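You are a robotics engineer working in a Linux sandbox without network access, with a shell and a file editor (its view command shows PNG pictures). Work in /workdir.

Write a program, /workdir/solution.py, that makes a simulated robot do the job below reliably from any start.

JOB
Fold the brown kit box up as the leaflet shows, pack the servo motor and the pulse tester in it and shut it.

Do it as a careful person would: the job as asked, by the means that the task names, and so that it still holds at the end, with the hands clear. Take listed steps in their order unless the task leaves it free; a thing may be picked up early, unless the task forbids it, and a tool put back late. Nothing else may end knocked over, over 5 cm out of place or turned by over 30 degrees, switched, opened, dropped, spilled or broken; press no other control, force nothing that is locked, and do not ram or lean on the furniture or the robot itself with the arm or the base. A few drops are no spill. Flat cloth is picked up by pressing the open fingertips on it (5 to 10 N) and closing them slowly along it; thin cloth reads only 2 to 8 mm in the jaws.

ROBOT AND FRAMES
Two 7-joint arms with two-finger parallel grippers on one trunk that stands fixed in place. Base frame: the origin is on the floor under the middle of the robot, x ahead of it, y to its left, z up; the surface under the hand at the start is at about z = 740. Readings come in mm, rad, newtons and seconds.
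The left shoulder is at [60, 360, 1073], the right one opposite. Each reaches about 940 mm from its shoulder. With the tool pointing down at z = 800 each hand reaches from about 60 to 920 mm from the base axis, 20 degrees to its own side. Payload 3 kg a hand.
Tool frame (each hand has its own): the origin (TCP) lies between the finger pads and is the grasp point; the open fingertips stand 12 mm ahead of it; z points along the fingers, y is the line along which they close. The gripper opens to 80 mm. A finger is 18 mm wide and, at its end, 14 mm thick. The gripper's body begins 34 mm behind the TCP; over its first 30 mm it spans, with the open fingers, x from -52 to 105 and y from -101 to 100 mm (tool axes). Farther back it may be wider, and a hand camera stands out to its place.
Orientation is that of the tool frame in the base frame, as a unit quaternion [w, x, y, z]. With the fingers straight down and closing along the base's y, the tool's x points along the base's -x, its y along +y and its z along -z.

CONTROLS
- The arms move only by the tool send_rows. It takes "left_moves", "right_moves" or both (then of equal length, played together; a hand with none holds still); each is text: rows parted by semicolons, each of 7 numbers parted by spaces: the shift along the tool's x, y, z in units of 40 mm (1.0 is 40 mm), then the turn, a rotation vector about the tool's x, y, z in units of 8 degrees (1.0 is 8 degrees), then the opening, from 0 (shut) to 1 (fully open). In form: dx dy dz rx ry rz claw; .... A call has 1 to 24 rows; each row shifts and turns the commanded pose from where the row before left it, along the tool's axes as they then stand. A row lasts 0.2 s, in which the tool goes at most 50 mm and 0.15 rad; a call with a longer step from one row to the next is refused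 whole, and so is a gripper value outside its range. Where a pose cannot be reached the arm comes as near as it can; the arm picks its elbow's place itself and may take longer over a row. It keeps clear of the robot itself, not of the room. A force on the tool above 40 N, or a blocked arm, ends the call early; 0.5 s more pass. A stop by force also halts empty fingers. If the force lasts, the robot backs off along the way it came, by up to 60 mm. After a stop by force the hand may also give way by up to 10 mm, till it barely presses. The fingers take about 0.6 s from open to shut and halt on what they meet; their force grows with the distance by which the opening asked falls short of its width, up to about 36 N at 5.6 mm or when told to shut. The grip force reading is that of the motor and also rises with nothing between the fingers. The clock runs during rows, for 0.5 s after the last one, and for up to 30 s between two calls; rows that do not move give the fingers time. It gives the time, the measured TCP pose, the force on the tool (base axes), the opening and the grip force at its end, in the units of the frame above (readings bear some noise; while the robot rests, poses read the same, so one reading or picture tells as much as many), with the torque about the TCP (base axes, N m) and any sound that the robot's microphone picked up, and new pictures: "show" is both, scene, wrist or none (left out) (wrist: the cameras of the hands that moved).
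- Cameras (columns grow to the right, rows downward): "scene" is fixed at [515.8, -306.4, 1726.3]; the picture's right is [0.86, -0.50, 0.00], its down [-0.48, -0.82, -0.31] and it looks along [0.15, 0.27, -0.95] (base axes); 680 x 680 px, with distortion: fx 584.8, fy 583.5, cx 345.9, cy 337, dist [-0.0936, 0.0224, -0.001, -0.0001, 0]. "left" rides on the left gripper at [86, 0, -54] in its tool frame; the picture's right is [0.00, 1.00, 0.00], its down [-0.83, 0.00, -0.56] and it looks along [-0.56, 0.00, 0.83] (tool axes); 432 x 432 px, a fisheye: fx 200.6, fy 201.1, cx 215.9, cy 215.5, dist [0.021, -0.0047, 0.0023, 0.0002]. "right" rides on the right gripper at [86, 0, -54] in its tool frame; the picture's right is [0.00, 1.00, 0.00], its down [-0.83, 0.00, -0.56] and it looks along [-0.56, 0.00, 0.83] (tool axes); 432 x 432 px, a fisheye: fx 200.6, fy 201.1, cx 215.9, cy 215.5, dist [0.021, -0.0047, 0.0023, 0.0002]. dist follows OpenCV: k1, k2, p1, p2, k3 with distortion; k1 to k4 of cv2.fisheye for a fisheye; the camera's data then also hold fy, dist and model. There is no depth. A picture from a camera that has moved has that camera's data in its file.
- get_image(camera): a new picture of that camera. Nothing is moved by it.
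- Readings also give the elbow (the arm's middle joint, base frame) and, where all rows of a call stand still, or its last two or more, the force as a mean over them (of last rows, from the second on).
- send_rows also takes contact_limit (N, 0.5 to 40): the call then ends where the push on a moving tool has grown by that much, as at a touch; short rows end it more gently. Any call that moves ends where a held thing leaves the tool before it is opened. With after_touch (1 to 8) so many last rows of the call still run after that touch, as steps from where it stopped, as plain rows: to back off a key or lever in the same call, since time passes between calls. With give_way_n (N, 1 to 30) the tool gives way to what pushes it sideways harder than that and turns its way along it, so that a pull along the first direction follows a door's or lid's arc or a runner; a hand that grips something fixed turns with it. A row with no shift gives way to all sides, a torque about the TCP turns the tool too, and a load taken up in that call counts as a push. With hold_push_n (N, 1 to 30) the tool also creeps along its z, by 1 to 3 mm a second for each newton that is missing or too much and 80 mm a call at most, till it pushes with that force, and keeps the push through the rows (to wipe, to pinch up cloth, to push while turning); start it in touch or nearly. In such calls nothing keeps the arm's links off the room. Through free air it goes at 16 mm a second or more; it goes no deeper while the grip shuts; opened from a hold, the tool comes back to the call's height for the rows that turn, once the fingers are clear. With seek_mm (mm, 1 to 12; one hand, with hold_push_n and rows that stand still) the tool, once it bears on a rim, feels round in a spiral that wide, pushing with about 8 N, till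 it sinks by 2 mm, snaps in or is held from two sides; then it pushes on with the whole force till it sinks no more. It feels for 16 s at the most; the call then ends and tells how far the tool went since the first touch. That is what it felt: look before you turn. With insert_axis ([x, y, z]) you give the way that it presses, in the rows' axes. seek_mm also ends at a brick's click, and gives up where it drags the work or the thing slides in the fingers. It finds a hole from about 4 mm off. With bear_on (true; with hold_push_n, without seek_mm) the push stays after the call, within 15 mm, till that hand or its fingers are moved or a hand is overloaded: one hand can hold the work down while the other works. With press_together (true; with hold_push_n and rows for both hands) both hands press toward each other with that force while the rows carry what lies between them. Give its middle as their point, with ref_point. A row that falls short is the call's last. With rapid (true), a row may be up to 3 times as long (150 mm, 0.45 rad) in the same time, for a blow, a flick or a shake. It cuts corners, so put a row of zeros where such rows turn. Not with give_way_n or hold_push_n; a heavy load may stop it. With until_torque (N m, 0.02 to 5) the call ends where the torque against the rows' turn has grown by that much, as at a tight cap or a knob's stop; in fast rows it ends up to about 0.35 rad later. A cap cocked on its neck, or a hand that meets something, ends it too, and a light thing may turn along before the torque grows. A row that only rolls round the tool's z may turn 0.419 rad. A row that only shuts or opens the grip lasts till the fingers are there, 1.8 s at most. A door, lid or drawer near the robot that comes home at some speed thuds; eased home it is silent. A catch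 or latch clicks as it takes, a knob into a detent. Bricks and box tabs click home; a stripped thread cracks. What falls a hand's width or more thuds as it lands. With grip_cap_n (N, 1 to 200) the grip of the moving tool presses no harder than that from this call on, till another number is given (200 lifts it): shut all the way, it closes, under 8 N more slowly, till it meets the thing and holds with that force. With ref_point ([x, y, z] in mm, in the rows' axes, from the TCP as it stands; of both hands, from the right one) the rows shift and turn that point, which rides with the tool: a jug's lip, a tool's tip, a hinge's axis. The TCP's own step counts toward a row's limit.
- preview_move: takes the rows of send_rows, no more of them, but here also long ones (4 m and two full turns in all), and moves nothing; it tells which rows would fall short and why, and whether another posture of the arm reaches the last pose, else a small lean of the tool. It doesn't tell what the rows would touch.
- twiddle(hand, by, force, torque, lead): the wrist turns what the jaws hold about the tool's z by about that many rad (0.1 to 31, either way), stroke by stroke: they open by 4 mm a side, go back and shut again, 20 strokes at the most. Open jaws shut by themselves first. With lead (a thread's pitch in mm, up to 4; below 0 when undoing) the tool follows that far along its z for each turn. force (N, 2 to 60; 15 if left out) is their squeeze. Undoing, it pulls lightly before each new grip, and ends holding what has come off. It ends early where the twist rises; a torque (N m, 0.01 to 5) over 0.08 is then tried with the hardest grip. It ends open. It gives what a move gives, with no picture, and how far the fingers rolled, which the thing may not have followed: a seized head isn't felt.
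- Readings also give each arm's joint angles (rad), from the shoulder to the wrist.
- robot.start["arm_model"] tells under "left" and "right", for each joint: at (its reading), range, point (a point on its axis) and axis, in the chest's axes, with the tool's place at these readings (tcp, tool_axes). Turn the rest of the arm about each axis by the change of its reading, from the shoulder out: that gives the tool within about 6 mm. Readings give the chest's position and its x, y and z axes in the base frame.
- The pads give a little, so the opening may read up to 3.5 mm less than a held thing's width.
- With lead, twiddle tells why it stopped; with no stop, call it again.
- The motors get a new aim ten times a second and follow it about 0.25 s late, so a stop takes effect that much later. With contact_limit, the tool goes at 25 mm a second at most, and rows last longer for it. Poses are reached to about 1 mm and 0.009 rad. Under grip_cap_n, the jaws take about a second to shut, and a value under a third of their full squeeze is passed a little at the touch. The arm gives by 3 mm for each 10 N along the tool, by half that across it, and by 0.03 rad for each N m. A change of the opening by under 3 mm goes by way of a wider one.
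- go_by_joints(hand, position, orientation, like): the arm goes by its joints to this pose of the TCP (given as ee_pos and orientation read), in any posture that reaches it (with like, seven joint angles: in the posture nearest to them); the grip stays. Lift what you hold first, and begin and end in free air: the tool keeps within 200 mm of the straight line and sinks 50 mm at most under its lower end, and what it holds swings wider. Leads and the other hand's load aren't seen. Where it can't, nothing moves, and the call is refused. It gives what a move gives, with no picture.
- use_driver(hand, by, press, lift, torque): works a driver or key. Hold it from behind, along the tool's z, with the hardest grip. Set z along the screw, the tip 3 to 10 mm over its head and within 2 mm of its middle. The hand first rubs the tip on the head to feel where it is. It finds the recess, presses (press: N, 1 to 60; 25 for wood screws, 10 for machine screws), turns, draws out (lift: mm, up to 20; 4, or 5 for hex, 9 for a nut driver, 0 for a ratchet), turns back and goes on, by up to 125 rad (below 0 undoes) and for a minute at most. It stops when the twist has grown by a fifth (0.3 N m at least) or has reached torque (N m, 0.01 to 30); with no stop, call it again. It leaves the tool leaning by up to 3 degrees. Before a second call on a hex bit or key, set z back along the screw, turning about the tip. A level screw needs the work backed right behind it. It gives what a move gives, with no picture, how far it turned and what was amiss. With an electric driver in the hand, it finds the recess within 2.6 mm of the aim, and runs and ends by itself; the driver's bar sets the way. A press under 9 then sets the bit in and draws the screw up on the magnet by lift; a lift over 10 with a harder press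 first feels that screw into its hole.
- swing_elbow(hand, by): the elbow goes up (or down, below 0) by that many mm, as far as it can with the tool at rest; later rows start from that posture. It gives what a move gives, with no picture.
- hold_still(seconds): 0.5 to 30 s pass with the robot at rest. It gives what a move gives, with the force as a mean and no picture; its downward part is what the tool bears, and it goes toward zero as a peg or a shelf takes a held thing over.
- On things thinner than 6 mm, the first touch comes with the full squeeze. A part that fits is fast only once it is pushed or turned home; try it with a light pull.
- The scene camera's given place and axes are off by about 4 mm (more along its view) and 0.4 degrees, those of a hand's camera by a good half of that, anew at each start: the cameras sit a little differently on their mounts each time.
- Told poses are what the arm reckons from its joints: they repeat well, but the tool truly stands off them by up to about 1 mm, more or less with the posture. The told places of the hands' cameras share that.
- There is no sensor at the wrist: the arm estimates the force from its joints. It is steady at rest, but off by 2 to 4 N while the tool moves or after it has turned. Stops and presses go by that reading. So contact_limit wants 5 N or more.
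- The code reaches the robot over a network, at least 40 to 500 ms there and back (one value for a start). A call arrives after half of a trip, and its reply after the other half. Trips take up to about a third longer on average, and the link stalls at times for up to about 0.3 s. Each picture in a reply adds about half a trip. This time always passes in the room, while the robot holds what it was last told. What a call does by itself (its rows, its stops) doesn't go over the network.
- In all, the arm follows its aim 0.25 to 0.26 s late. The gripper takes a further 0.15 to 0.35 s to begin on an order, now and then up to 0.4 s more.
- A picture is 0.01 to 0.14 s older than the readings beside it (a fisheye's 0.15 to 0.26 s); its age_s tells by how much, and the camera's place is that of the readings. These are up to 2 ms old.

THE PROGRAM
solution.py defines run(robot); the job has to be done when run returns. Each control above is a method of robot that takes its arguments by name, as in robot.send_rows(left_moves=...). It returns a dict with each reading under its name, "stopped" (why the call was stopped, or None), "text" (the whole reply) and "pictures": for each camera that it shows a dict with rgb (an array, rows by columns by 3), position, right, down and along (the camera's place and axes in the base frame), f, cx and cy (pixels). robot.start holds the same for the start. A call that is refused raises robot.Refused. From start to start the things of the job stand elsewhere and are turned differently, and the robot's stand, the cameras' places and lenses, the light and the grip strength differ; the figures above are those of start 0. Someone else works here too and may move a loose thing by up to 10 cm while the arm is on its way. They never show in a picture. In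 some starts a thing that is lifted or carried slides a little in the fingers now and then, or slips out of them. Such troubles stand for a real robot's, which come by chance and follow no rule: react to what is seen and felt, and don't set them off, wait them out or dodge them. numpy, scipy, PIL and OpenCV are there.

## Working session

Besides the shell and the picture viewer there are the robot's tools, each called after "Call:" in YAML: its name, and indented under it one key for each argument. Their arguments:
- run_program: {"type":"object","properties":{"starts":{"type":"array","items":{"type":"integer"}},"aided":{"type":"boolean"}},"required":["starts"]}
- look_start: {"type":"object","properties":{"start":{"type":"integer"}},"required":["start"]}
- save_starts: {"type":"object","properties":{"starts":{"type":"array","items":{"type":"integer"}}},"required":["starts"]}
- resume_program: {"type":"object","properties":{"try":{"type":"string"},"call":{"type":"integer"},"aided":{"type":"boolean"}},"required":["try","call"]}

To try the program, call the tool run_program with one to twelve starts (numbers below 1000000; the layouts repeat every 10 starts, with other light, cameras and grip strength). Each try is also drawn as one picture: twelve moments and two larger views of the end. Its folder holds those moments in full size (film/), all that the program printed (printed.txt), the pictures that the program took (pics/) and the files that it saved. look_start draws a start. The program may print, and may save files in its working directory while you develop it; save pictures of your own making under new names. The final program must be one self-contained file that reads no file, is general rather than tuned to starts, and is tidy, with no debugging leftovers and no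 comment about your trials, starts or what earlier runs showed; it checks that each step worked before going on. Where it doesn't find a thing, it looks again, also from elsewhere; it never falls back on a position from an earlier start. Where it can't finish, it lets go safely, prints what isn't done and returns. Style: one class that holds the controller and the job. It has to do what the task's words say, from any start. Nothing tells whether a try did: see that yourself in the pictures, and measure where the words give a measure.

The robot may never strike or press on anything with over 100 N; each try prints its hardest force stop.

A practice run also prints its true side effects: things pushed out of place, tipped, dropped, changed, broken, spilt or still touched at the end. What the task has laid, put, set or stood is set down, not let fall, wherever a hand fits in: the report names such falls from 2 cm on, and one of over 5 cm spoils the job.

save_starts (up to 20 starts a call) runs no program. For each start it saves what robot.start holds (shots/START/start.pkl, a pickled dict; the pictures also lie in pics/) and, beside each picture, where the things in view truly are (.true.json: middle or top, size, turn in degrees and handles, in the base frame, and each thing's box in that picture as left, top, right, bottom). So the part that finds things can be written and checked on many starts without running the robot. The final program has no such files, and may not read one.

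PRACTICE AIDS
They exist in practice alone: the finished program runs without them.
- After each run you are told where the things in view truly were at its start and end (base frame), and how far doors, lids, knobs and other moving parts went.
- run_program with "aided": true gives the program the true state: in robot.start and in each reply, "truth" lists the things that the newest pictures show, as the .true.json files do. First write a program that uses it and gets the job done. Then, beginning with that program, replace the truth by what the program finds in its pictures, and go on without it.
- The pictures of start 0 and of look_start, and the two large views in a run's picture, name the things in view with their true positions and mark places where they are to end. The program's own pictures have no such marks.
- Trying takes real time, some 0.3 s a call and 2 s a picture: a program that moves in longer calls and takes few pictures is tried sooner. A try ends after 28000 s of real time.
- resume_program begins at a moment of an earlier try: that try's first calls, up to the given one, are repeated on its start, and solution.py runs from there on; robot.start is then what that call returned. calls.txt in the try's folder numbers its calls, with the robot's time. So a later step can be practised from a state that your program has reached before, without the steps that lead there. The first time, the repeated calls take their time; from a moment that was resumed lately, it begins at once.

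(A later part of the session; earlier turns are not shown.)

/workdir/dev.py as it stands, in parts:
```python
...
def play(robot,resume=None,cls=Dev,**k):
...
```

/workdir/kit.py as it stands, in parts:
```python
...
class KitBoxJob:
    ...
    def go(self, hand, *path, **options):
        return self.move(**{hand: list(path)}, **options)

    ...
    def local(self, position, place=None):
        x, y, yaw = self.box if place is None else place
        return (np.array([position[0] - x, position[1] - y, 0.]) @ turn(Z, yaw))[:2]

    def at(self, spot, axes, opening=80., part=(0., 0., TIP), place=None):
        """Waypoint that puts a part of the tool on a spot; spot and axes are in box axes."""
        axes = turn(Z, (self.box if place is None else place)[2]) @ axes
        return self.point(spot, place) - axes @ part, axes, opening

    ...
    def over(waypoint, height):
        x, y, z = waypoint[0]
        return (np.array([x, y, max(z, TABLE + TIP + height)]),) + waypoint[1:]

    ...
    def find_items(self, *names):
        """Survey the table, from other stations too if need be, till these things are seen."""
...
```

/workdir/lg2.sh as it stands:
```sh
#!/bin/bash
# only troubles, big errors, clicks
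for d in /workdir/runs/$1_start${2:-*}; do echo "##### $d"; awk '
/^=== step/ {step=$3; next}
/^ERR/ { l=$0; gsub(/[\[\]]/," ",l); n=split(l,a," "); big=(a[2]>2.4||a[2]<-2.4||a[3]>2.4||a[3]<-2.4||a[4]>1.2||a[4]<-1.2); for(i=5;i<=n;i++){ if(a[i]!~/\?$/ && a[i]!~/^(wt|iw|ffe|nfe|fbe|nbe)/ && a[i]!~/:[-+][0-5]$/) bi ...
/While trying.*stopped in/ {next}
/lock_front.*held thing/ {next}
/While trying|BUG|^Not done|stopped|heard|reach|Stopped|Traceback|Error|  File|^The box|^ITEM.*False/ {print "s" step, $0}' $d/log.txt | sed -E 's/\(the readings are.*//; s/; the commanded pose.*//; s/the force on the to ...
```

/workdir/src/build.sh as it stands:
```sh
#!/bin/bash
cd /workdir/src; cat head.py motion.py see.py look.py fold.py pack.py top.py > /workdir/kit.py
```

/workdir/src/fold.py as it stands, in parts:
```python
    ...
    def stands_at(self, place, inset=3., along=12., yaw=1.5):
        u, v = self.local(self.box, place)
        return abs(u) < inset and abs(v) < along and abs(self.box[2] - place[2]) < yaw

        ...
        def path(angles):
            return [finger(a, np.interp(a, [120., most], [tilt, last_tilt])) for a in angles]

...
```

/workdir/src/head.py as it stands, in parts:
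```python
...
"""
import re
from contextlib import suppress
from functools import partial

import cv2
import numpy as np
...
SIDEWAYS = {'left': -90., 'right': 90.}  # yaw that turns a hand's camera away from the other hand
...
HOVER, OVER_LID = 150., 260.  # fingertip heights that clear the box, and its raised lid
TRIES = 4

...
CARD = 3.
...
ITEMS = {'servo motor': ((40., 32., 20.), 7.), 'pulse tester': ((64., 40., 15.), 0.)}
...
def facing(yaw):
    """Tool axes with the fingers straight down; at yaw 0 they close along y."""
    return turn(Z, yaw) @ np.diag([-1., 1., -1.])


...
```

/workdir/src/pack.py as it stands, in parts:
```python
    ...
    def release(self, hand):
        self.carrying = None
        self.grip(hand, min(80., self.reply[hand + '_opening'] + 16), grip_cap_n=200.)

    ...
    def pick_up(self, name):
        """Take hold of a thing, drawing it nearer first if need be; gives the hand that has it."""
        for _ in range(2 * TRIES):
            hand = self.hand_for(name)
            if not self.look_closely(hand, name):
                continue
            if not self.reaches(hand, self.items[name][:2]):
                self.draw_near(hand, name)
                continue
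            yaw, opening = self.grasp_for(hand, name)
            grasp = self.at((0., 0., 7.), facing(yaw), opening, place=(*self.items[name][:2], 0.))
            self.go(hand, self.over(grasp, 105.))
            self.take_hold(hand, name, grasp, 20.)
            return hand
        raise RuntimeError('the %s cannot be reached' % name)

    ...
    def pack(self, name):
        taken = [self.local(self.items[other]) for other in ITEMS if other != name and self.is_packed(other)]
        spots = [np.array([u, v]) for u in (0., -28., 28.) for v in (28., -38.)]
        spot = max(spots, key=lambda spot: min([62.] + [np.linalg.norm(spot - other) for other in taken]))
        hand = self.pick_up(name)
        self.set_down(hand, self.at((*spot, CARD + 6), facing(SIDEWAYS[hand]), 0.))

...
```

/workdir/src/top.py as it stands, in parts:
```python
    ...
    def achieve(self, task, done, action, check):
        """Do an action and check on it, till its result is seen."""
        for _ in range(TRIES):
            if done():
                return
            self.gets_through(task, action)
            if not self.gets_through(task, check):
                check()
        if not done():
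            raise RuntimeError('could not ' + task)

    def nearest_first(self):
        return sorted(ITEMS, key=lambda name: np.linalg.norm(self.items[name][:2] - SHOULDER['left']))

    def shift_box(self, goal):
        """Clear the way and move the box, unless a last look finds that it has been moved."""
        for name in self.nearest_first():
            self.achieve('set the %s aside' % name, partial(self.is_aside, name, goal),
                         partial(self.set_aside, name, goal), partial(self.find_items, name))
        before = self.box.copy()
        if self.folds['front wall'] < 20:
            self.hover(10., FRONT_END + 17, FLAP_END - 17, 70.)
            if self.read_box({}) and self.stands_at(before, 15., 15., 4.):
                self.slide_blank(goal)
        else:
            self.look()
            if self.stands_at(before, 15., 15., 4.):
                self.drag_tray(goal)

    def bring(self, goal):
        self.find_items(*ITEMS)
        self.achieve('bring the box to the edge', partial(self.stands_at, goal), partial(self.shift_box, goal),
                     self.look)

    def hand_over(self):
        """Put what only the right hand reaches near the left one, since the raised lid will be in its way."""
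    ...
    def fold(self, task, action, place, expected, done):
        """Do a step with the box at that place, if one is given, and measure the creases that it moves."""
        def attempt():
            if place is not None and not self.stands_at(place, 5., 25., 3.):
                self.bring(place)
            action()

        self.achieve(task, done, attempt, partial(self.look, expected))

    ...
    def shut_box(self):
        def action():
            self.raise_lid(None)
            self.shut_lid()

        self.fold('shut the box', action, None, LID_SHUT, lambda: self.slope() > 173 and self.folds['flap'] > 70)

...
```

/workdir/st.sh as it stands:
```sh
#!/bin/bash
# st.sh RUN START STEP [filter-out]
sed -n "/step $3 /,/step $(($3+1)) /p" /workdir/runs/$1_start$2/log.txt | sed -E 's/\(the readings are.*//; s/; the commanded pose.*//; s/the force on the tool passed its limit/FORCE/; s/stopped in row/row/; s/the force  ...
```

```bash
cd /workdir; ./st.sh 041 37 15 | cut -c1-200; echo; ./st.sh 041 34 15 | cut -c1-200 | head -24; for s in 35 38; do echo; ./st.sh 041 $s 16 | cut -c1-200 | grep -v '^  \['; done;  ./st.sh 041 35 18 | cut -c1-200| grep -v '^  \[';  ./st.sh 041 35 19 | cut -c1-200
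```

```text
=== step 15 at call 244: pack the servo motor
  [245 t=562] park>fly r[ 479.  -395.5 1012.3] F[ 0.1  0.5 -1.8] o80 
  [246 t=564] look_closely>fly l[711.5 262.5 858.4] F[ 0.1 -0.7 -2.5] o80 
ITEM servo motor True [745.5 256.6 170. ] truth [743. 254. 169.] tilt 0
  [248 t=567] pack>pick_up l[745.8 255.8 858. ] F[ 1.7 -1.4 -2.3] o66 
  [249 t=568] pick_up>take_hold l[745.8 255.9 788.5] F[ 1.  -0.7 -2.3] o66 
  [250 t=570] pick_up>take_hold l[745.6 255.8 759.4] F[0.9 0.1 0.2] o66 
  [251 t=572] take_hold>grip l[746.3 256.4 759.6] F[-0.5  1.  -0.7] o36 cap20 
  [252 t=574] pack>set_down l[713.2 206.3 793. ] F[-1.9 -0.1  0.4] o2 row 8 (left): the held thing left the tool
While trying to pack the servo motor: row 8 (left): the held thing left the tool
  [253 t=576] let_go>grip l[713.9 207.2 792.8] F[-1.7 -0.5 -0.3] o45 cap200 
  [254 t=578] let_go>rise l[713.4 207.6 902.5] F[-0.1  0.1 -0.8] o45 
BOX [571.2 -37.3   0.3] fs=89 ns=88 ffe=85 nfe=85 fbe=82 nbe=85 fw=88 wt=77 iw=100 bw=37 lid=15 flap=45 fwing=96 nwing=96 cpu 1.8
ERR [ 0.2 -1.3 -0.7] ffe:-4 nfe:-5 
ITEM servo motor False [745.5 256.6 170. ] truth [735. 255. 175.] tilt 0
ITEM servo motor True [737.8 259.6   2. ] truth [735. 255. 175.] tilt 0
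  [259 t=592] park>fly r[ 480.3 -396.6 1012.5] F[-0.1  0.4 -2.4] o80 
  [260 t=595] look_closely>fly l[702.8 258.7 856.3] F[-0.8 -0.4 -1.3] o80 
ITEM servo motor True [737.4 258.9 179. ] truth [735. 255. 175.] tilt 0
  [262 t=598] pack>pick_up l[737.5 259.5 856.9] F[-1.7 -0.8 -1.1] o66 
  [263 t=599] pick_up>take_hold l[737.1 259.5 787.6] F[ 0.9 -0.1 -0.8] o66 
  [264 t=600] pick_up>take_hold l[737.2 259.4 758.9] F[-1.2  0.9  1.1] o66 
  [265 t=603] take_hold>grip l[737.2 259.2 759.4] F[-0.5  0.6  0.4] o36 cap20 
  [266 t=608] pack>set_down l[572.  -10.2 814.1] F[-2.   0.3  2.8] o2 row 22 (left): the held thing left the tool
While trying to pack the servo motor: row 22 (left): the held thing left the tool
  [267 t=610] let_go>grip l[571.2 -10.9 815.3] F[-4.3  0.5  3.9] o45 cap200 
  [268 t=611] let_go>rise l[570.8 -11.1 903.4] F[-3.2 -0.4  2.8] o45 
BOX [571.3 -37.4   0.4] fs=89 ns=88 ffe=85 nfe=85 fbe=82 nbe=85 fw=88 wt=77 iw=100 bw=38 lid=14 flap=45 fwing=96 nwing=96 cpu 1.8
ERR [ 0.3 -1.4 -0.6] ffe:-4 nfe:-5 
ITEM servo motor True [630.9  84.1  97. ] truth [626.  86.  95.] tilt 0
  [271 t=618] park>fly r[ 479.9 -396.7 1012.2] F[ 0.   0.  -2.3] o80 
  [272 t=620] look_closely>fly l[625.9 118.1 857.2] F[-2.5 -0.1  2.9] o80 
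ITEM servo motor True [630.   84.2  94. ] truth [626.  86.  95.] tilt 0
  [274 t=622] pack>pick_up l[628.9  84.5 857.4] F[-3.   0.7  3.3] o66 
  [275 t=624] pick_up>take_hold l[629.9  83.8 787.4] F[-2.7  1.4  4.1] o66 
  [276 t=625] pick_up>take_hold l[630.   83.7 759.4] F[-0.9 -0.2 -1.2] o66 
  [277 t=628] take_hold>grip l[630.   83.7 759.5] F[-1.5  0.   0.8] o37 cap20 
  [278 t=630] pack>set_down l[570.5  -9.1 785.1] F[-0.8  0.2 -1.2] o37 
  [279 t=632] pack>set_down l[570.6  -9.1 762.5] F[0.8 0.2 1.5] o37 row 5 (left): TOUCH
  [280 t=634] release>grip l[570.6  -9.1 762.5] F[1.2 0.4 1.1] o52 cap200 
  [281 t=636] fly>rise l[570.3  -9.5 901.4] F[0.3 0.4 0. ] o52 
BOX [571.3 -37.4   0.3] fs=89 ns=88 ffe=85 nfe=85 fbe=82 nbe=85 fw=88 wt=77 iw=100 bw=37 lid=15 flap=44 fwing=96 nwing=96 cpu 2.1
ERR [ 0.3 -1.4 -0.7] ffe:-4 nfe:-5 
ITEM servo motor True [575.4  -8.8  93. ] truth [571.  -6.  91.] tilt 0
=== step 16 at call 283: pack the pulse tester

=== step 15 at call 317: pack the servo motor
  [318 t=689] park>fly r[ 480.2 -395.8 1012.8] F[ 1.5 -1.4  1.6] o80 
  [319 t=692] look_closely>fly l[619.1 159.6 856.8] F[ 2.4 -0.2  0.2] o80 
ITEM servo motor True [643.2 132.2 128. ] truth [644. 137. -52.] tilt 0
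  [321 t=695] pack>pick_up l[643.2 132.4 856.8] F[ 0.2 -1.1  1. ] o66 
  [322 t=696] pick_up>take_hold l[643.7 133.3 787.1] F[ 0.  -0.9  0.8] o66 
  [323 t=698] pick_up>take_hold l[643.7 132.2 758.7] F[ 0.5  1.7 -0.9] o66 
  [324 t=701] take_hold>grip l[643.8 132.4 758.8] F[-1.2  0.5 -1.5] o0 cap20 
While trying to pack the servo motor: the servo motor is not between the fingers
  [325 t=703] let_go>grip l[643.8 132.4 758.8] F[-1.3  0.5 -0.8] o45 cap200 
  [326 t=704] let_go>rise l[643.2 133.1 902.2] F[ 0.5  1.  -1.7] o45 
BOX [572.7 -38.7  -0.8] fs=90 ns=89 ffe=85 nfe=86 fbe=83 nbe=85 fw=89 wt=78 iw=96 bw=37 lid=15 flap=45 fwing=97 nwing=96 cpu 3.2
ERR [ 0.7 -1.7  0.2] ffe:-5 nfe:-4 iw:-4 
ITEM servo motor True [726.3 115.2 132. ] truth [727. 119. -53.] tilt 0
  [329 t=714] park>fly r[ 480.  -395.4 1012.8] F[1.5 0.  2.5] o80 
  [330 t=716] look_closely>fly l[703.3 141.8 857. ] F[ 0.1  0.3 -0.2] o80 
ITEM servo motor True [726.7 115.6 128. ] truth [727. 119. -53.] tilt 0
  [332 t=719] pack>pick_up l[726.2 115.8 856.5] F[ 0.3 -0.5 -1.4] o66 
  [333 t=720] pick_up>take_hold l[727.  115.9 786.9] F[-1.1  0.4  0.4] o66 
  [334 t=722] pick_up>take_hold l[727.1 115.6 758.9] F[ 0.9  1.4 -2.1] o66 
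  [335 t=724] take_hold>grip l[727.2 115.8 759. ] F[ 1.1  1.5 -2.9] o41 cap20 
  [336 t=728] pack>set_down l[573.  -10.2 785. ] F[ 0.4 -0.2 -3.2] o41 
  [337 t=730] pack>set_down l[573.4 -10.4 762. ] F[-1.6 -1.1 -0.5] o41 row 5 (left): TOUCH
  [338 t=732] release>grip l[573.4 -10.4 762. ] F[-2.2 -0.3 -0.7] o57 cap200 

=== step 16 at call 266: pack the servo motor
ITEM servo motor True [804.6 133.1  85. ] truth [801. 134.  85.] tilt 0
BOX [618.8  12.3  -0.6] fs=89 ns=89 ffe=85 nfe=89 fbe=82 nbe=85 fw=88 wt=64 iw=86 bw=38 lid=15 flap=46 fwing=96 nwing=96 cpu 2.0
ERR [-0.2 -0.7 -0.6] ffe:-5 wt:-13 iw:-16 
ITEM servo motor False [804.6 133.1  85. ] truth [590. -24.  88.] tilt 0
ITEM servo motor True [595.3 -26.3  90. ] truth [590. -24.  88.] tilt 0
=== step 17 at call 281: shut the box

=== step 16 at call 254: pack the servo motor
ITEM servo motor True [849.3 308.9 103. ] truth [846. 310. 101.] tilt 0
ITEM servo motor True [816.5 310.7 102. ] truth [814. 312. 101.] tilt 0
BOX [571.9 -37.8  -0.2] fs=89 ns=89 ffe=85 nfe=85 fbe=83 nbe=85 fw=88 wt=79 iw=96 bw=36 lid=16 flap=45 fwing=96 nwing=95 cpu 2.0
ERR [-1.1 -1.8 -0.2] ffe:-4 nfe:-5 iw:-6 
ITEM servo motor False [816.5 310.7 102. ] truth [540. -71.  82.] tilt 0
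ITEM servo motor True [544.3 -66.5  82. ] truth [540. -71.  82.] tilt 0
=== step 17 at call 280: shut the box
=== step 18 at call 297: push the box onto the table
BOX [696.   12.8  -0.1] fs=90 ns=89 ffe=85 nfe=89 fbe=82 nbe=85 fw=88 wt=64 iw=86 bw=87 lid=91 flap=66 fwing=96 nwing=96 cpu 4.5
ERR [ 0.  -0.2 -0.1] ffe:-4 fbe:-7? nbe:-4? wt:-12 iw:-16 flap:-20 
=== step 19 at call 304: shut the box
=== step 19 at call 304: shut the box
== raise the back wall
  [305 t=729] press>approach l[696.5  95.3 857.3] F[0.1 0.5 2.5] o50 
  [306 t=731] press>approach l[696.5  95.2 812.2] F[1.2 1.3 2.9] o50 
  [307 t=732] hold_front>press l[696.   95.4 807.2] F[ 1.5  1.3 11.9] o50 
  [308 t=737] shut_lid r[ 695.3 -298.5  804. ] F[-4.5 -0.2 -5.3] o80 
  [309 t=741] shut_lid r[695.9 -60.1 812.8] F[-3.1 -3.7 -4.4] o80 
  [310 t=743] shut_lid l[694.9 165.3 831.8] F[-0.1  0.1  1.8] o50 
  [311 t=745] shut_lid r[696.4 -48.8 806.2] F[-3.4 -1.  -4.8] o80 
  [312 t=748] shut_lid l[696.6  98.9 832.1] F[-0.3  2.6  1.2] o50 
  [313 t=749] shut_lid l[696.1 102.5 809.6] F[0.4 0.2 2.5] o50 r[696.3 -43.5 800.2] F[-3.8 -2.6 -4.2] o80 
  [314 t=751] shut_lid l[696.  157.  845.7] F[0.2 0.6 1.6] o50 
  [315 t=753] shut_lid r[696.2 -37.9 793.3] F[-2.3 -1.1 -4.1] o80 
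  [316 t=757] shut_lid r[ 694.5 -257.7  913.5] F[-2.4  1.  -4.5] o80 
  [317 t=758] fly>rise l[696.1 156.7 901.2] F[0.7 1.7 1.5] o50 
BOX [696.2  15.3  -0.1] fs=90 ns=89 ffe=85 nfe=89 fbe=82 nbe=85 fw=89 wt=64 iw=86 bw=87 lid=89 flap=86 fwing=96 nwing=96 cpu 4.2
ERR [ 0.2 -0.7 -0.1] ffe:-4 fbe:-7? nbe:-4? wt:-13 iw:-16 lid:-5 
  [320 t=771] park>fly l[ 480.1  395.8 1011.4] F[-0.8  0.7  1. ] o80 
  [321 t=773] park>fly r[ 479.7 -395.5 1012.8] F[-1.4 -1.8 -1.1] o80 
The box is folded, packed and shut.
```

```bash
cd /workdir; python3 - <<'E'
def sub(p,a,b,n=1):
    s=open(p).read(); assert s.count(a)==1,(p,a); open(p,'w').write(s.replace(a,b))
sub('src/head.py',"TRIES = 4","TRIES = 6")
sub('src/head.py',"from functools import partial\n","from functools import partial\nfrom itertools import count\n")
sub('src/pack.py',"range(2 * TRIES)","range(TRIES)")
sub('src/pack.py',"""            grasp = self.at((0., 0., 7.), facing(yaw), opening, place=(*self.items[name][:2], 0.))
""","""            floor = CARD * (np.abs(self.local(self.items[name])).max() < 130)
            grasp = self.at((0., 0., floor + 7), facing(yaw), opening, place=(*self.items[name][:2], 0.))
""")
sub('src/top.py',"self.folds['flap'] > 70","self.folds['flap'] > 60")
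sub('src/top.py','''    def shift_box(self, goal):
        """Clear the way and move the box, unless a last look finds that it has been moved."""
        for name in self.nearest_first():
            self.achieve('set the %s aside' % name, partial(self.is_aside, name, goal),
                         partial(self.set_aside, name, goal), partial(self.find_items, name))
        before''','''    def clear_way(self, goal):
        self.find_items(*ITEMS)
        for name in self.nearest_first():
            self.achieve('set the %s aside' % name, partial(self.is_aside, name, goal),
                         partial(self.set_aside, name, goal), partial(self.find_items, name))

    def shift_box(self, goal):
        """Clear the way and move the box, unless a last look finds that it has been moved."""
        self.clear_way(goal)
        before''')
sub('src/top.py','''    def bring(self, goal):
        self.find_items(*ITEMS)
        self.achieve('bring the box to the edge', partial(self.stands_at, goal), partial(self.shift_box, goal),
                     self.look)

''','')
sub('src/top.py','''        def attempt():
            if place is not None and not self.stands_at(place, 5., 25., 3.):
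                self.bring(place)
            action()

''','''        attempts = count()

        def attempt():
            again = next(attempts) > 0
            if place is not None and not self.stands_at(place, 5., 25., 3.):
                self.achieve('bring the box to the edge', partial(self.stands_at, place),
                             partial(self.shift_box, place), self.look)
            elif place is not None and again:
                self.clear_way(place)
            action()

''')
E
grep -n '\bcount\b' src/*.py | head -30
```

```text
src/fold.py:23:        count = int((np.linalg.norm(goal[:2] - start[:2]) + 6 * abs(goal[2] - start[2])) / 12) + 2
src/fold.py:24:        return [start + (goal - start) * t for t in (1 - np.cos(np.linspace(0, np.pi, count + 1)[1:])) / 2]
src/head.py:4:v toward its front wall, and heights count from the table. A box place is (x, y, yaw); a waypoint
src/head.py:13:from itertools import count
src/motion.py:16:            legs, count = {}, 1
src/motion.py:21:                count = max(count, np.linalg.norm(p1 - p0) / step, np.linalg.norm(spin) / 0.13)
src/motion.py:22:            for t in np.arange(1, np.ceil(count) + 1) / np.ceil(count):
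src/motion.py:57:        self.clicks += ' '.join(re.findall('heard:.*', self.reply['text'])).count('click')
src/see.py:235:                count = int(length / 6)
src/see.py:236:                for share, face in [((i + 0.5) / count, face) for i in range(count) for face in (0., CARD)]:
src/see.py:292:        prior, count = state.copy(), len(HINGES)
src/see.py:297:            return self.panels(values[:3], dict(zip(HINGES, values[3:3 + count])))
src/see.py:327:            self.folds = dict(zip(HINGES, state[3:3 + count]))
src/top.py:56:        attempts = count()
```

```bash
cd /workdir; python3 - <<'E'
def sub(p,a,b,n=1):
    s=open(p).read(); assert s.count(a)==1,(p,a); open(p,'w').write(s.replace(a,b))
sub('src/head.py',"from itertools import count\n","")
sub('src/head.py',"import re\n","import itertools\nimport re\n")
sub('src/top.py',"attempts = count()","attempts = itertools.count()")
sub('src/pack.py',"""            floor = CARD * (np.abs(self.local(self.items[name])).max() < 130)
            grasp = self.at((0., 0., floor + 7), facing""","""            grasp = self.at((0., 0., 8.), facing""")
sub('src/pack.py',"CARD + 6)","CARD + 5)")
E
src/build.sh
cat > drop.py <<'E'
"""Practice only: let things go at awkward places, to try the recovery."""
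import dev
from dev import *
SPOTS={ # layout: {item: [(u,v,yaw,height), ...]}
 0:{'s':[(52,58,30,12)],'p':[(0,95,0,66)]},
 1:{'s':[(10,83,0,66)],'p':[(52,-30,0,12)]},
 2:{'s':[(81,20,0,66)],'p':[(30,62,60,66)]},
 3:{'s':[(20,112,0,66)],'p':[(0,25,20,66)]},
 4:{'s':[(45,68,0,66)],'p':[(81,40,0,66)]},
 5:{'s':[(0,20,20,66)],'p':[(20,75,0,66)]},
 6:{'s':[(20,74,45,66)],'p':[(40,88,80,66)]},
 7:{'s':[(100,30,0,66)],'p':[(40,50,-40,66)]},
 8:{'s':[(72,70,0,66)],'p':[(95,0,0,66)]},
 9:{'s':[(-50,55,0,12)],'p':[(60,80,45,66)]},
}
BOXES=np.array([(680,-113),(742,-58),(663,-180),(671,14),(750,-248),(709,-165),(738,-176),(712,0),(666,-11),(713,-223)])
class Drop(Dev):
    todo=None
    def find_blank(s):
        super().find_blank()
        if s.todo is None:
            k=np.linalg.norm(BOXES-s.box[:2],axis=1).argmin(); s.todo={n:list(v) for n,v in SPOTS[k].items()}
    def pack(s,name):
        if not s.todo[name[0]]: return super().pack(name)
        u,v,yaw,h=s.todo[name[0]][0]
        hand=s.pick_up(name)
        goal=s.at((u,v,h),facing(SIDEWAYS[hand]+yaw),0.)
        s.go(hand,s.over(s.aim[hand],72.),s.over(goal,72.),goal,goal,step=32.)
        s.todo[name[0]].pop(0); print('DROP',name,(u,v,yaw,h))
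        s.release(hand)
        raise RuntimeError('dropped on purpose')
E
cat > solution.py <<'E'
import sys; sys.path.insert(0,'/workdir')
import dev, drop
def run(robot): dev.play(robot,cls=drop.Drop,use_truth=False)
E
python3 -c "import drop"; sed -i 's/While trying|BUG/While trying|DROP|BUG/' lg2.sh
```

```text
(no output)
```

Call:
run_program:
  starts: [40,41,42,43,44,45,46,47,48,49]
  aided: true

```text
start 40: the program ran to its end; ended at 718 s after 285 calls; force stops 1, the hardest at 40 N; side effects: none; picture: runs/042_start40/film.png
truly, at the start (base frame, mm): brown kit box middle [680.0, -113.0, 741.0], turned 177.0 degrees; servo motor middle [675.0, 140.0, 750.0], turned 103.0 degrees; brown kit box inside top [680.0, -115.0, 743.0], turned 177.0 degrees; pulse tester middle [881.0, 118.0, 750.0], turned -160.0 degrees; clogged carbon filter middle [660.0, 310.0, 754.0], turned -99.0 degrees; brown kit box right front ear middle [579.0, 4.0, 741.0], turned to -0.0 degrees (shut 90.0, open 0.0); brown kit box inner wall middle [687.0, 52.0, 741.0], turned to 0.0 degrees (shut 90.0, open 0.0); brown kit box right back ear middle [569.0, -218.0, 741.0], turned to 0.0 degrees (shut 90.0, open 0.0); brown kit box right lid wing middle [574.0, -328.0, 741.0], turned to 0.0 degrees (shut 90.0, open 0.0); brown kit box wall top middle [686.0, 25.0, 741.0], turned to -0.0 degrees (shut 90.0, open 0.0); brown kit box front wall middle [685.0, -2.0, 741.0], turned to -0.0 degrees (shut 90.0, open 0.0); white knob nut middle [800.0, 415.0, 823.0], turned -90.0 degrees; brown kit box right side middle [574.0, -108.0, 741.0], turned to 0.0 degrees (shut 90.0, open 0.0); brown kit box back wall middle [675.0, -224.0, 741.0], turned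 to -0.0 degrees (shut 90.0, open 0.0); brown kit box lid middle [670.0, -329.0, 741.0], turned to 0.0 degrees (shut 90.0, open 0.0); absorber grille middle [800.0, 490.0, 822.0], turned -90.0 degrees
truly, at the end (base frame, mm): brown kit box middle [635.0, -16.0, 741.0], turned -176.0 degrees; servo motor middle [659.0, 31.0, 753.0], turned 118.0 degrees; brown kit box inside top [635.0, -18.0, 743.0], turned -176.0 degrees; pulse tester middle [881.0, 118.0, 750.0], turned -160.0 degrees; brown kit box wall top middle [629.0, 67.0, 790.0], turned to 80.2 degrees (shut 90.0, open 0.0); brown kit box lid flap middle [653.0, -263.0, 897.0], turned to 44.9 degrees (shut 90.0, open 0.0); brown kit box inner wall middle [629.0, 63.0, 767.0], turned to 98.8 degrees (shut 90.0, open 0.0); brown kit box front wall middle [628.0, 70.0, 766.0], turned to 89.5 degrees (shut 90.0, open 0.0); brown kit box left side middle [717.0, -10.0, 766.0], turned to 88.6 degrees (shut 90.0, open 0.0); brown kit box right side middle [553.0, -22.0, 766.0], turned to 88.7 degrees (shut 90.0, open 0.0); brown kit box left back ear middle [696.0, -97.0, 766.0], turned to 86.4 degrees (shut 90.0, open 0.0); brown kit box right back ear middle [586.0, -105.0, 766.0], turned to 85.5 degrees (shut 90.0, open 0.0); brown kit box lid middle [649.0, -203.0, 822.0], turned to 13.2 degrees (shut 90.0, open 0.0); brown kit box left lid wing middle [722.0, -188.0, 837.0], turned to 96.4 degrees (shut 90.0, open 0.0); brown kit box right lid wing middle [573.0, -198.0, 837.0], turned to 96.6 degrees (shut 90.0, open 0.0); brown kit box back wall middle [643.0, -124.0, 754.0], turned to 30.1 degrees (shut 90.0, open 0.0)
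truly, parts that move: brown kit box right front ear turns from 90 (shut) to 0 (open) degrees: -0 at the start, -30.6 to 155.3 on the way, 89.6 at the end; brown kit box inner wall turns from 90 (shut) to 0 (open) degrees: 0 at the start, 0 to 121.4 on the way, 98.8 at the end; brown kit box right back ear turns from 90 (shut) to 0 (open) degrees: 0 at the start, -30.5 to 166 on the way, 85.5 at the end; brown kit box right lid wing turns from 90 (shut) to 0 (open) degrees: 0 at the start, 0 to 172 on the way, 96.6 at the end; brown kit box wall top turns from 90 (shut) to 0 (open) degrees: -0 at the start, -0.3 to 80.7 on the way, 80.2 at the end; brown kit box front wall turns from 90 (shut) to 0 (open) degrees: -0 at the start, -0 to 92.7 on the way, 89.5 at the end; brown kit box right side turns from 90 (shut) to 0 (open) degrees: 0 at the start, 0 to 147.8 on the way, 88.7 at the end; brown kit box back wall turns from 90 (shut) to 0 (open) degrees: -0 at the start, -1.8 to 90.5 on the way, 30.1 at the end

start 41: the program ran to its end; ended at 809 s after 376 calls; force stops 0; side effects: none; picture: runs/042_start41/film.png
truly, at the start (base frame, mm): brown kit box middle [742.0, -57.0, 741.0], turned -178.0 degrees; servo motor middle [632.0, 201.0, 750.0], turned 151.0 degrees; brown kit box inside top [742.0, -59.0, 743.0], turned -178.0 degrees; pulse tester middle [740.0, 196.0, 750.0], turned -61.0 degrees; brown kit box right back ear middle [641.0, -172.0, 741.0], turned to 0.0 degrees (shut 90.0, open 0.0); brown kit box right side middle [636.0, -62.0, 741.0], turned to 0.0 degrees (shut 90.0, open 0.0); brown kit box right lid wing middle [655.0, -280.0, 741.0], turned to 0.0 degrees (shut 90.0, open 0.0); brown kit box back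 wall middle [746.0, -168.0, 741.0], turned to -0.0 degrees (shut 90.0, open 0.0); brown kit box lid middle [750.0, -273.0, 741.0], turned to 0.0 degrees (shut 90.0, open 0.0); clogged carbon filter middle [660.0, 360.0, 754.0], turned -99.0 degrees; brown kit box right front ear middle [632.0, 51.0, 741.0], turned to -0.0 degrees (shut 90.0, open 0.0); brown kit box inner wall middle [735.0, 108.0, 741.0], turned to 0.0 degrees (shut 90.0, open 0.0); brown kit box left back ear middle [852.0, -163.0, 741.0], turned to 0.0 degrees (shut 90.0, open 0.0); brown kit box front wall middle [737.0, 53.0, 741.0], turned to -0.0 degrees (shut 90.0, open 0.0); brown kit box lid flap middle [755.0, -374.0, 741.0], turned to 0.0 degrees (shut 90.0, open 0.0); brown kit box wall top middle [736.0, 81.0, 741.0], turned to -0.0 degrees (shut 90.0, open 0.0)
truly, at the end (base frame, mm): brown kit box middle [646.0, -40.0, 741.0], turned -180.0 degrees; brown kit box inside top [646.0, -42.0, 743.0], turned -180.0 degrees; clogged carbon filter middle [660.0, 360.0, 754.0], turned -99.0 degrees; white knob nut middle [800.0, 465.0, 823.0], turned -90.0 degrees; absorber grille middle [800.0, 540.0, 822.0], turned -90.0 degrees; brown kit box back wall middle [646.0, -128.0, 766.0], turned to 87.4 degrees (shut 90.0, open 0.0); smoke absorber middle [800.0, 540.0, 783.0], turned -90.0 degrees; white knob nut middle [800.0, 615.0, 823.0], turned -90.0 degrees; brown kit box right lid wing middle [571.0, -44.0, 770.0], turned to 95.5 degrees (shut 90.0, open 0.0); brown kit box right side middle [565.0, -40.0, 766.0], turned to 91.6 degrees (shut 90.0, open 0.0); brown kit box lid middle [646.0, -47.0, 788.0], turned to 93.2 degrees (shut 90.0, open 0.0); brown kit box wall top middle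 [646.0, 44.0, 790.0], turned to 77.2 degrees (shut 90.0, open 0.0)
truly, parts that move: brown kit box right back ear turns from 90 (shut) to 0 (open) degrees: 0 at the start, -27.6 to 165.9 on the way, 90.1 at the end; brown kit box right side turns from 90 (shut) to 0 (open) degrees: 0 at the start, 0 to 146.6 on the way, 91.6 at the end; brown kit box right lid wing turns from 90 (shut) to 0 (open) degrees: 0 at the start, 0 to 172 on the way, 95.5 at the end; brown kit box back wall turns from 90 (shut) to 0 (open) degrees: -0 at the start, -1.8 to 90.5 on the way, 87.4 at the end; brown kit box lid turns from 90 (shut) to 0 (open) degrees: 0 at the start, -0.9 to 93.2 on the way, 93.2 at the end; brown kit box right front ear turns from 90 (shut) to 0 (open) degrees: -0 at the start, -27.6 to 158 on the way, 89.6 at the end; brown kit box inner wall turns from 90 (shut) to 0 (open) degrees: 0 at the start, 0 to 121.5 on the way, 101.7 at the end; brown kit box left back ear turns from 90 (shut) to 0 (open) degrees: 0 at the start, -27.9 to 162.1 on the way, 89.6 at the end

start 42: the program ran to its end; ended at 796 s after 292 calls; force stops 0; side effects: servo motor was let fall 4 cm into its place; picture: runs/042_start42/film.png
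truly, at the start (base frame, mm): brown kit box middle [663.0, -180.0, 741.0], turned 175.0 degrees; servo motor middle [893.0, -98.0, 750.0], turned 45.0 degrees; brown kit box inside top [662.0, -182.0, 743.0], turned 175.0 degrees; pulse tester middle [853.0, 9.0, 750.0], turned 151.0 degrees; brown kit box right lid wing middle [547.0, -390.0, 741.0], turned to 0.0 degrees (shut 90.0, open 0.0); brown kit box lid middle [642.0, -396.0, 741.0], turned to 0.0 degrees (shut 90.0, open 0.0); brown kit box right back ear middle [547.0, -280.0, 741.0], turned to 0.0 degrees (shut 90.0, open 0.0); brown kit box back wall middle [652.0, -291.0, 741.0], turned to -0.0 degrees (shut 90.0, open 0.0); brown kit box lid flap middle [633.0, -496.0, 741.0], turned to 0.0 degrees (shut 90.0, open 0.0); brown kit box left lid wing middle [737.0, -408.0, 741.0], turned to 0.0 degrees (shut 90.0, open 0.0); brown kit box right side middle [557.0, -170.0, 741.0], turned to -0.0 degrees (shut 90.0, open 0.0); brown kit box left back ear middle [757.0, -300.0, 741.0], turned to 0.0 degrees (shut 90.0, open 0.0); brown kit box left side middle [768.0, -190.0, 741.0], turned to 0.0 degrees (shut 90.0, open 0.0); brown kit box right front ear middle [568.0, -59.0, 741.0], turned to -0.0 degrees (shut 90.0, open 0.0); brown kit box front wall middle [673.0, -70.0, 741.0], turned to -0.0 degrees (shut 90.0, open 0.0); brown kit box wall top middle [675.0, -43.0, 741.0], turned to -0.0 degrees (shut 90.0, open 0.0)
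truly, at the end (base frame, mm): brown kit box middle [571.0, -37.0, 741.0], turned -180.0 degrees; servo motor middle [666.0, -18.0, 761.0], turned 90.0 degrees; brown kit box inside top [571.0, -39.0, 743.0], turned -180.0 degrees; pulse tester middle [853.0, 9.0, 750.0], turned 151.0 degrees; brown kit box lid flap middle [572.0, -258.0, 919.0], turned to 45.9 degrees (shut 90.0, open 0.0); brown kit box wall top middle [570.0, 46.0, 790.0], turned to 76.4 degrees (shut 90.0, open 0.0); brown kit box inner wall middle [570.0, 43.0, 767.0], turned to 102.5 degrees (shut 90.0, open 0.0); brown kit box front wall middle [570.0, 50.0, 766.0], turned to 89.6 degrees (shut 90.0, open 0.0); brown kit box right side middle [488.0, -38.0, 766.0], turned to 88.6 degrees (shut 90.0, open 0.0); brown kit box lid middle [572.0, -212.0, 835.0], turned to 16.6 degrees (shut 90.0, open 0.0); brown kit box right lid wing middle [497.0, -200.0, 849.0], turned to 97.2 degrees (shut 90.0, open 0.0); brown kit box left side middle [653.0, -36.0, 766.0], turned to 88.6 degrees (shut 90.0, open 0.0); brown kit box right back ear middle [516.0, -122.0, 766.0], turned to 86.8 degrees (shut 90.0, open 0.0); brown kit box left lid wing middle [647.0, -198.0, 849.0], turned to 96.3 degrees (shut 90.0, open 0.0); brown kit box left back ear middle [627.0, -122.0, 766.0], turned to 85.3 degrees (shut 90.0, open 0.0); brown kit box back wall middle [571.0, -143.0, 756.0], turned to 36.3 degrees (shut 90.0, open 0.0)
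truly, parts that move: brown kit box right lid wing turns from 90 (shut) to 0 (open) degrees: 0 at the start, 0 to 172 on the way, 97.2 at the end; brown kit box lid turns from 90 (shut) to 0 (open) degrees: 0 at the start, -0.8 to 44.1 on the way, 16.6 at the end; brown kit box right back ear turns from 90 (shut) to 0 (open) degrees: 0 at the start, -28.4 to 164 on the way, 86.8 at the end; brown kit box back wall turns from 90 (shut) to 0 (open) degrees: -0 at the start, -1.8 to 36.5 on the way, 36.3 at the end; brown kit box lid flap turns from 90 (shut) to 0 (open) degrees: 0 at the start, 0 to 46.2 on the way, 45.9 at the end; brown kit box left lid wing turns from 90 (shut) to 0 (open) degrees: 0 at the start, 0 to 172 on the way, 96.3 at the end; brown kit box right side turns from 90 (shut) to 0 (open) degrees: -0 at the start, -0 to 147.2 on the way, 88.6 at the end; brown kit box left back ear turns from 90 (shut) to 0 (open) degrees: 0 at the start, -24.1 to 165.6 on the way, 85.3 at the end

start 43: the program ran to its end; ended at 740 s after 300 calls; force stops 0; side effects: servo motor was let fall 5 cm into its place; picture: runs/042_start43/film.png
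truly, at the start (base frame, mm): brown kit box middle [671.0, 14.0, 741.0], turned -167.0 degrees; servo motor middle [756.0, 218.0, 750.0], turned -95.0 degrees; brown kit box inside top [671.0, 12.0, 743.0], turned -167.0 degrees; pulse tester middle [882.0, 136.0, 750.0], turned -103.0 degrees; brown kit box right lid wing middle [625.0, -221.0, 741.0], turned to 0.0 degrees (shut 90.0, open 0.0); brown kit box right back ear middle [592.0, -117.0, 741.0], turned to 0.0 degrees (shut 90.0, open 0.0); brown kit box lid middle [718.0, -197.0, 741.0], turned to 0.0 degrees (shut 90.0, open 0.0); brown kit box back wall middle [695.0, -94.0, 741.0], turned to -0.0 degrees (shut 90.0, open 0.0); brown kit box lid flap middle [740.0, -296.0, 741.0], turned to 0.0 degrees (shut 90.0, open 0.0); brown kit box right side middle [568.0, -9.0, 741.0], turned to 0.0 degrees (shut 90.0, open 0.0); brown kit box left lid wing middle [812.0, -180.0, 741.0], turned to 0.0 degrees (shut 90.0, open 0.0); brown kit box left back ear middle [798.0, -71.0, 741.0], turned to 0.0 degrees (shut 90.0, open 0.0); brown kit box inner wall middle [635.0, 175.0, 741.0], turned to 0.0 degrees (shut 90.0, open 0.0); clogged carbon filter middle [660.0, 410.0, 754.0], turned -99.0 degrees; brown kit box right front ear middle [543.0, 101.0, 741.0], turned to -0.0 degrees (shut 90.0, open 0.0); brown kit box wall top middle [641.0, 149.0, 741.0], turned to -0.0 degrees (shut 90.0, open 0.0)
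truly, at the end (base frame, mm): brown kit box middle [572.0, -38.0, 741.0], turned -180.0 degrees; servo motor middle [632.0, 86.0, 758.0], turned -34.0 degrees; brown kit box inside top [572.0, -40.0, 743.0], turned -180.0 degrees; pulse tester middle [882.0, 136.0, 750.0], turned -103.0 degrees; brown kit box wall top middle [572.0, 45.0, 790.0], turned to 77.0 degrees (shut 90.0, open 0.0); brown kit box lid flap middle [573.0, -257.0, 921.0], turned to 46.2 degrees (shut 90.0, open 0.0); brown kit box inner wall middle [572.0, 41.0, 767.0], turned to 101.9 degrees (shut 90.0, open 0.0); brown kit box front wall middle [572.0, 48.0, 766.0], turned to 89.6 degrees (shut 90.0, open 0.0); brown kit box left side middle [654.0, -38.0, 766.0], turned to 88.6 degrees (shut 90.0, open 0.0); brown kit box right side middle [490.0, -39.0, 766.0], turned to 88.6 degrees (shut 90.0, open 0.0); brown kit box left back ear middle [628.0, -123.0, 766.0], turned to 86.4 degrees (shut 90.0, open 0.0); brown kit box lid middle [573.0, -212.0, 836.0], turned to 16.4 degrees (shut 90.0, open 0.0); brown kit box right back ear middle [517.0, -124.0, 766.0], turned to 85.7 degrees (shut 90.0, open 0.0); brown kit box left lid wing middle [648.0, -198.0, 850.0], turned to 96.2 degrees (shut 90.0, open 0.0); brown kit box right lid wing middle [498.0, -199.0, 850.0], turned to 96.6 degrees (shut 90.0, open 0.0); brown kit box back wall middle [573.0, -144.0, 756.0], turned to 37.2 degrees (shut 90.0, open 0.0)
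truly, parts that move: brown kit box right lid wing turns from 90 (shut) to 0 (open) degrees: 0 at the start, 0 to 172 on the way, 96.6 at the end; brown kit box right back ear turns from 90 (shut) to 0 (open) degrees: 0 at the start, -27.7 to 166.4 on the way, 85.7 at the end; brown kit box lid turns from 90 (shut) to 0 (open) degrees: 0 at the start, -0.8 to 44.1 on the way, 16.4 at the end; brown kit box back wall turns from 90 (shut) to 0 (open) degrees: -0 at the start, -1.8 to 90.5 on the way, 37.2 at the end; brown kit box lid flap turns from 90 (shut) to 0 (open) degrees: 0 at the start, 0 to 46.4 on the way, 46.2 at the end; brown kit box right side turns from 90 (shut) to 0 (open) degrees: 0 at the start, 0 to 146.6 on the way, 88.6 at the end; brown kit box left lid wing turns from 90 (shut) to 0 (open) degrees: 0 at the start, 0 to 172 on the way, 96.2 at the end; brown kit box left back ear turns from 90 (shut) to 0 (open) degrees: 0 at the start, -27.9 to 164.9 on the way, 86.4 at the end

start 44: the program ran to its end; ended at 1089 s after 492 calls; force stops 0; side effects: kb servo was dropped, not set down; servo motor was let fall 5 cm into its place; picture: runs/042_start44/film.png
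truly, at the start (base frame, mm): brown kit box middle [750.0, -248.0, 741.0], turned -177.0 degrees; servo motor middle [620.0, 98.0, 750.0], turned -50.0 degrees; brown kit box inside top [750.0, -250.0, 743.0], turned -177.0 degrees; pulse tester middle [769.0, 0.0, 750.0], turned -99.0 degrees; brown kit box right back ear middle [651.0, -364.0, 741.0], turned to 0.0 degrees (shut 90.0, open 0.0); brown kit box right side middle [645.0, -254.0, 741.0], turned to 0.0 degrees (shut 90.0, open 0.0); brown kit box right lid wing middle [667.0, -473.0, 741.0], turned to 0.0 degrees (shut 90.0, open 0.0); brown kit box back wall middle [756.0, -359.0, 741.0], turned to -0.0 degrees (shut 90.0, open 0.0); brown kit box lid middle [762.0, -464.0, 741.0], turned to 0.0 degrees (shut 90.0, open 0.0); brown kit box right front ear middle [639.0, -142.0, 741.0], turned to -0.0 degrees (shut 90.0, open 0.0); brown kit box front wall middle [744.0, -138.0, 741.0], turned to -0.0 degrees (shut 90.0, open 0.0); brown kit box left back ear middle [862.0, -352.0, 741.0], turned to 0.0 degrees (shut 90.0, open 0.0); brown kit box lid flap middle [768.0, -565.0, 741.0], turned to 0.0 degrees (shut 90.0, open 0.0); brown kit box left side middle [856.0, -242.0, 741.0], turned to 0.0 degrees (shut 90.0, open 0.0); brown kit box wall top middle [743.0, -110.0, 741.0], turned to -0.0 degrees (shut 90.0, open 0.0); brown kit box left lid wing middle [858.0, -462.0, 741.0], turned to 0.0 degrees (shut 90.0, open 0.0)
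truly, at the end (base frame, mm): brown kit box middle [569.0, -36.0, 741.0], turned -180.0 degrees; servo motor middle [608.0, -14.0, 753.0], turned 65.0 degrees; brown kit box inside top [569.0, -38.0, 743.0], turned -180.0 degrees; pulse tester middle [652.0, 4.0, 800.0], turned -90.0 degrees; brown kit box wall top middle [569.0, 47.0, 790.0], turned to 76.2 degrees (shut 90.0, open 0.0); brown kit box lid flap middle [571.0, -261.0, 916.0], turned to 45.2 degrees (shut 90.0, open 0.0); brown kit box inner wall middle [569.0, 43.0, 767.0], turned to 102.7 degrees (shut 90.0, open 0.0); brown kit box front wall middle [569.0, 51.0, 766.0], turned to 89.6 degrees (shut 90.0, open 0.0); brown kit box left side middle [652.0, -36.0, 766.0], turned to 88.6 degrees (shut 90.0, open 0.0); brown kit box right side middle [487.0, -37.0, 766.0], turned to 88.6 degrees (shut 90.0, open 0.0); brown kit box left back ear middle [625.0, -121.0, 766.0], turned to 85.1 degrees (shut 90.0, open 0.0); brown kit box lid middle [570.0, -213.0, 833.0], turned to 15.9 degrees (shut 90.0, open 0.0); brown kit box right back ear middle [515.0, -121.0, 766.0], turned to 86.6 degrees (shut 90.0, open 0.0); brown kit box left lid wing middle [646.0, -200.0, 847.0], turned to 95.0 degrees (shut 90.0, open 0.0); brown kit box right lid wing middle [495.0, -201.0, 847.0], turned to 95.9 degrees (shut 90.0, open 0.0); brown kit box back wall middle [570.0, -143.0, 756.0], turned to 35.5 degrees (shut 90.0, open 0.0)
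truly, parts that move: brown kit box right back ear turns from 90 (shut) to 0 (open) degrees: 0 at the start, -30.1 to 165 on the way, 86.6 at the end; brown kit box right side turns from 90 (shut) to 0 (open) degrees: 0 at the start, 0 to 147.7 on the way, 88.6 at the end; brown kit box right lid wing turns from 90 (shut) to 0 (open) degrees: 0 at the start, 0 to 172 on the way, 95.9 at the end; brown kit box back wall turns from 90 (shut) to 0 (open) degrees: -0 at the start, -1.7 to 90.5 on the way, 35.5 at the end; brown kit box lid turns from 90 (shut) to 0 (open) degrees: 0 at the start, -0.7 to 43.7 on the way, 15.9 at the end; brown kit box right front ear turns from 90 (shut) to 0 (open) degrees: -0 at the start, -30.2 to 156.9 on the way, 89.6 at the end; brown kit box front wall turns from 90 (shut) to 0 (open) degrees: -0 at the start, -0 to 93.1 on the way, 89.6 at the end; brown kit box left back ear turns from 90 (shut) to 0 (open) degrees: 0 at the start, -25.9 to 163.2 on the way, 85.1 at the end

start 45: the program ran to its end; ended at 853 s after 342 calls; force stops 0; side effects: kb tester was dropped, not set down; servo motor was let fall 3 cm into its place; pulse tester was let fall 5 cm into its place; picture: runs/042_start45/film.png
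truly, at the start (base frame, mm): brown kit box middle [709.0, -165.0, 741.0], turned -174.0 degrees; servo motor middle [801.0, 134.0, 750.0], turned 85.0 degrees; brown kit box inside top [709.0, -167.0, 743.0], turned -174.0 degrees; pulse tester middle [710.0, 130.0, 750.0], turned -145.0 degrees; brown kit box right side middle [604.0, -176.0, 741.0], turned to 0.0 degrees (shut 90.0, open 0.0); brown kit box right back ear middle [615.0, -285.0, 741.0], turned to 0.0 degrees (shut 90.0, open 0.0); brown kit box right front ear middle [593.0, -64.0, 741.0], turned to -0.0 degrees (shut 90.0, open 0.0); brown kit box right lid wing middle [636.0, -393.0, 741.0], turned to 0.0 degrees (shut 90.0, open 0.0); brown kit box back wall middle [720.0, -276.0, 741.0], turned to -0.0 degrees (shut 90.0, open 0.0); brown kit box front wall middle [698.0, -55.0, 741.0], turned to -0.0 degrees (shut 90.0, open 0.0); clogged carbon filter middle [710.0, 310.0, 754.0], turned -99.0 degrees; brown kit box wall top middle [695.0, -28.0, 741.0], turned to -0.0 degrees (shut 90.0, open 0.0); brown kit box inner wall middle [693.0, -1.0, 741.0], turned to 0.0 degrees (shut 90.0, open 0.0); brown kit box lid middle [730.0, -381.0, 741.0], turned to 0.0 degrees (shut 90.0, open 0.0)
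truly, at the end (base frame, mm): brown kit box inside top [696.0, 14.0, 743.0], turned -180.0 degrees; clogged carbon filter middle [710.0, 310.0, 754.0], turned -99.0 degrees; white knob nut middle [850.0, 415.0, 823.0], turned -90.0 degrees; brown kit box wall top middle [696.0, 99.0, 790.0], turned to 75.8 degrees (shut 90.0, open 0.0); absorber grille middle [850.0, 490.0, 822.0], turned -90.0 degrees; brown kit box front wall middle [696.0, 103.0, 766.0], turned to 89.6 degrees (shut 90.0, open 0.0); brown kit box inner wall middle [696.0, 96.0, 767.0], turned to 103.1 degrees (shut 90.0, open 0.0); brown kit box lid flap middle [696.0, 91.0, 764.0], turned to 85.3 degrees (shut 90.0, open 0.0)
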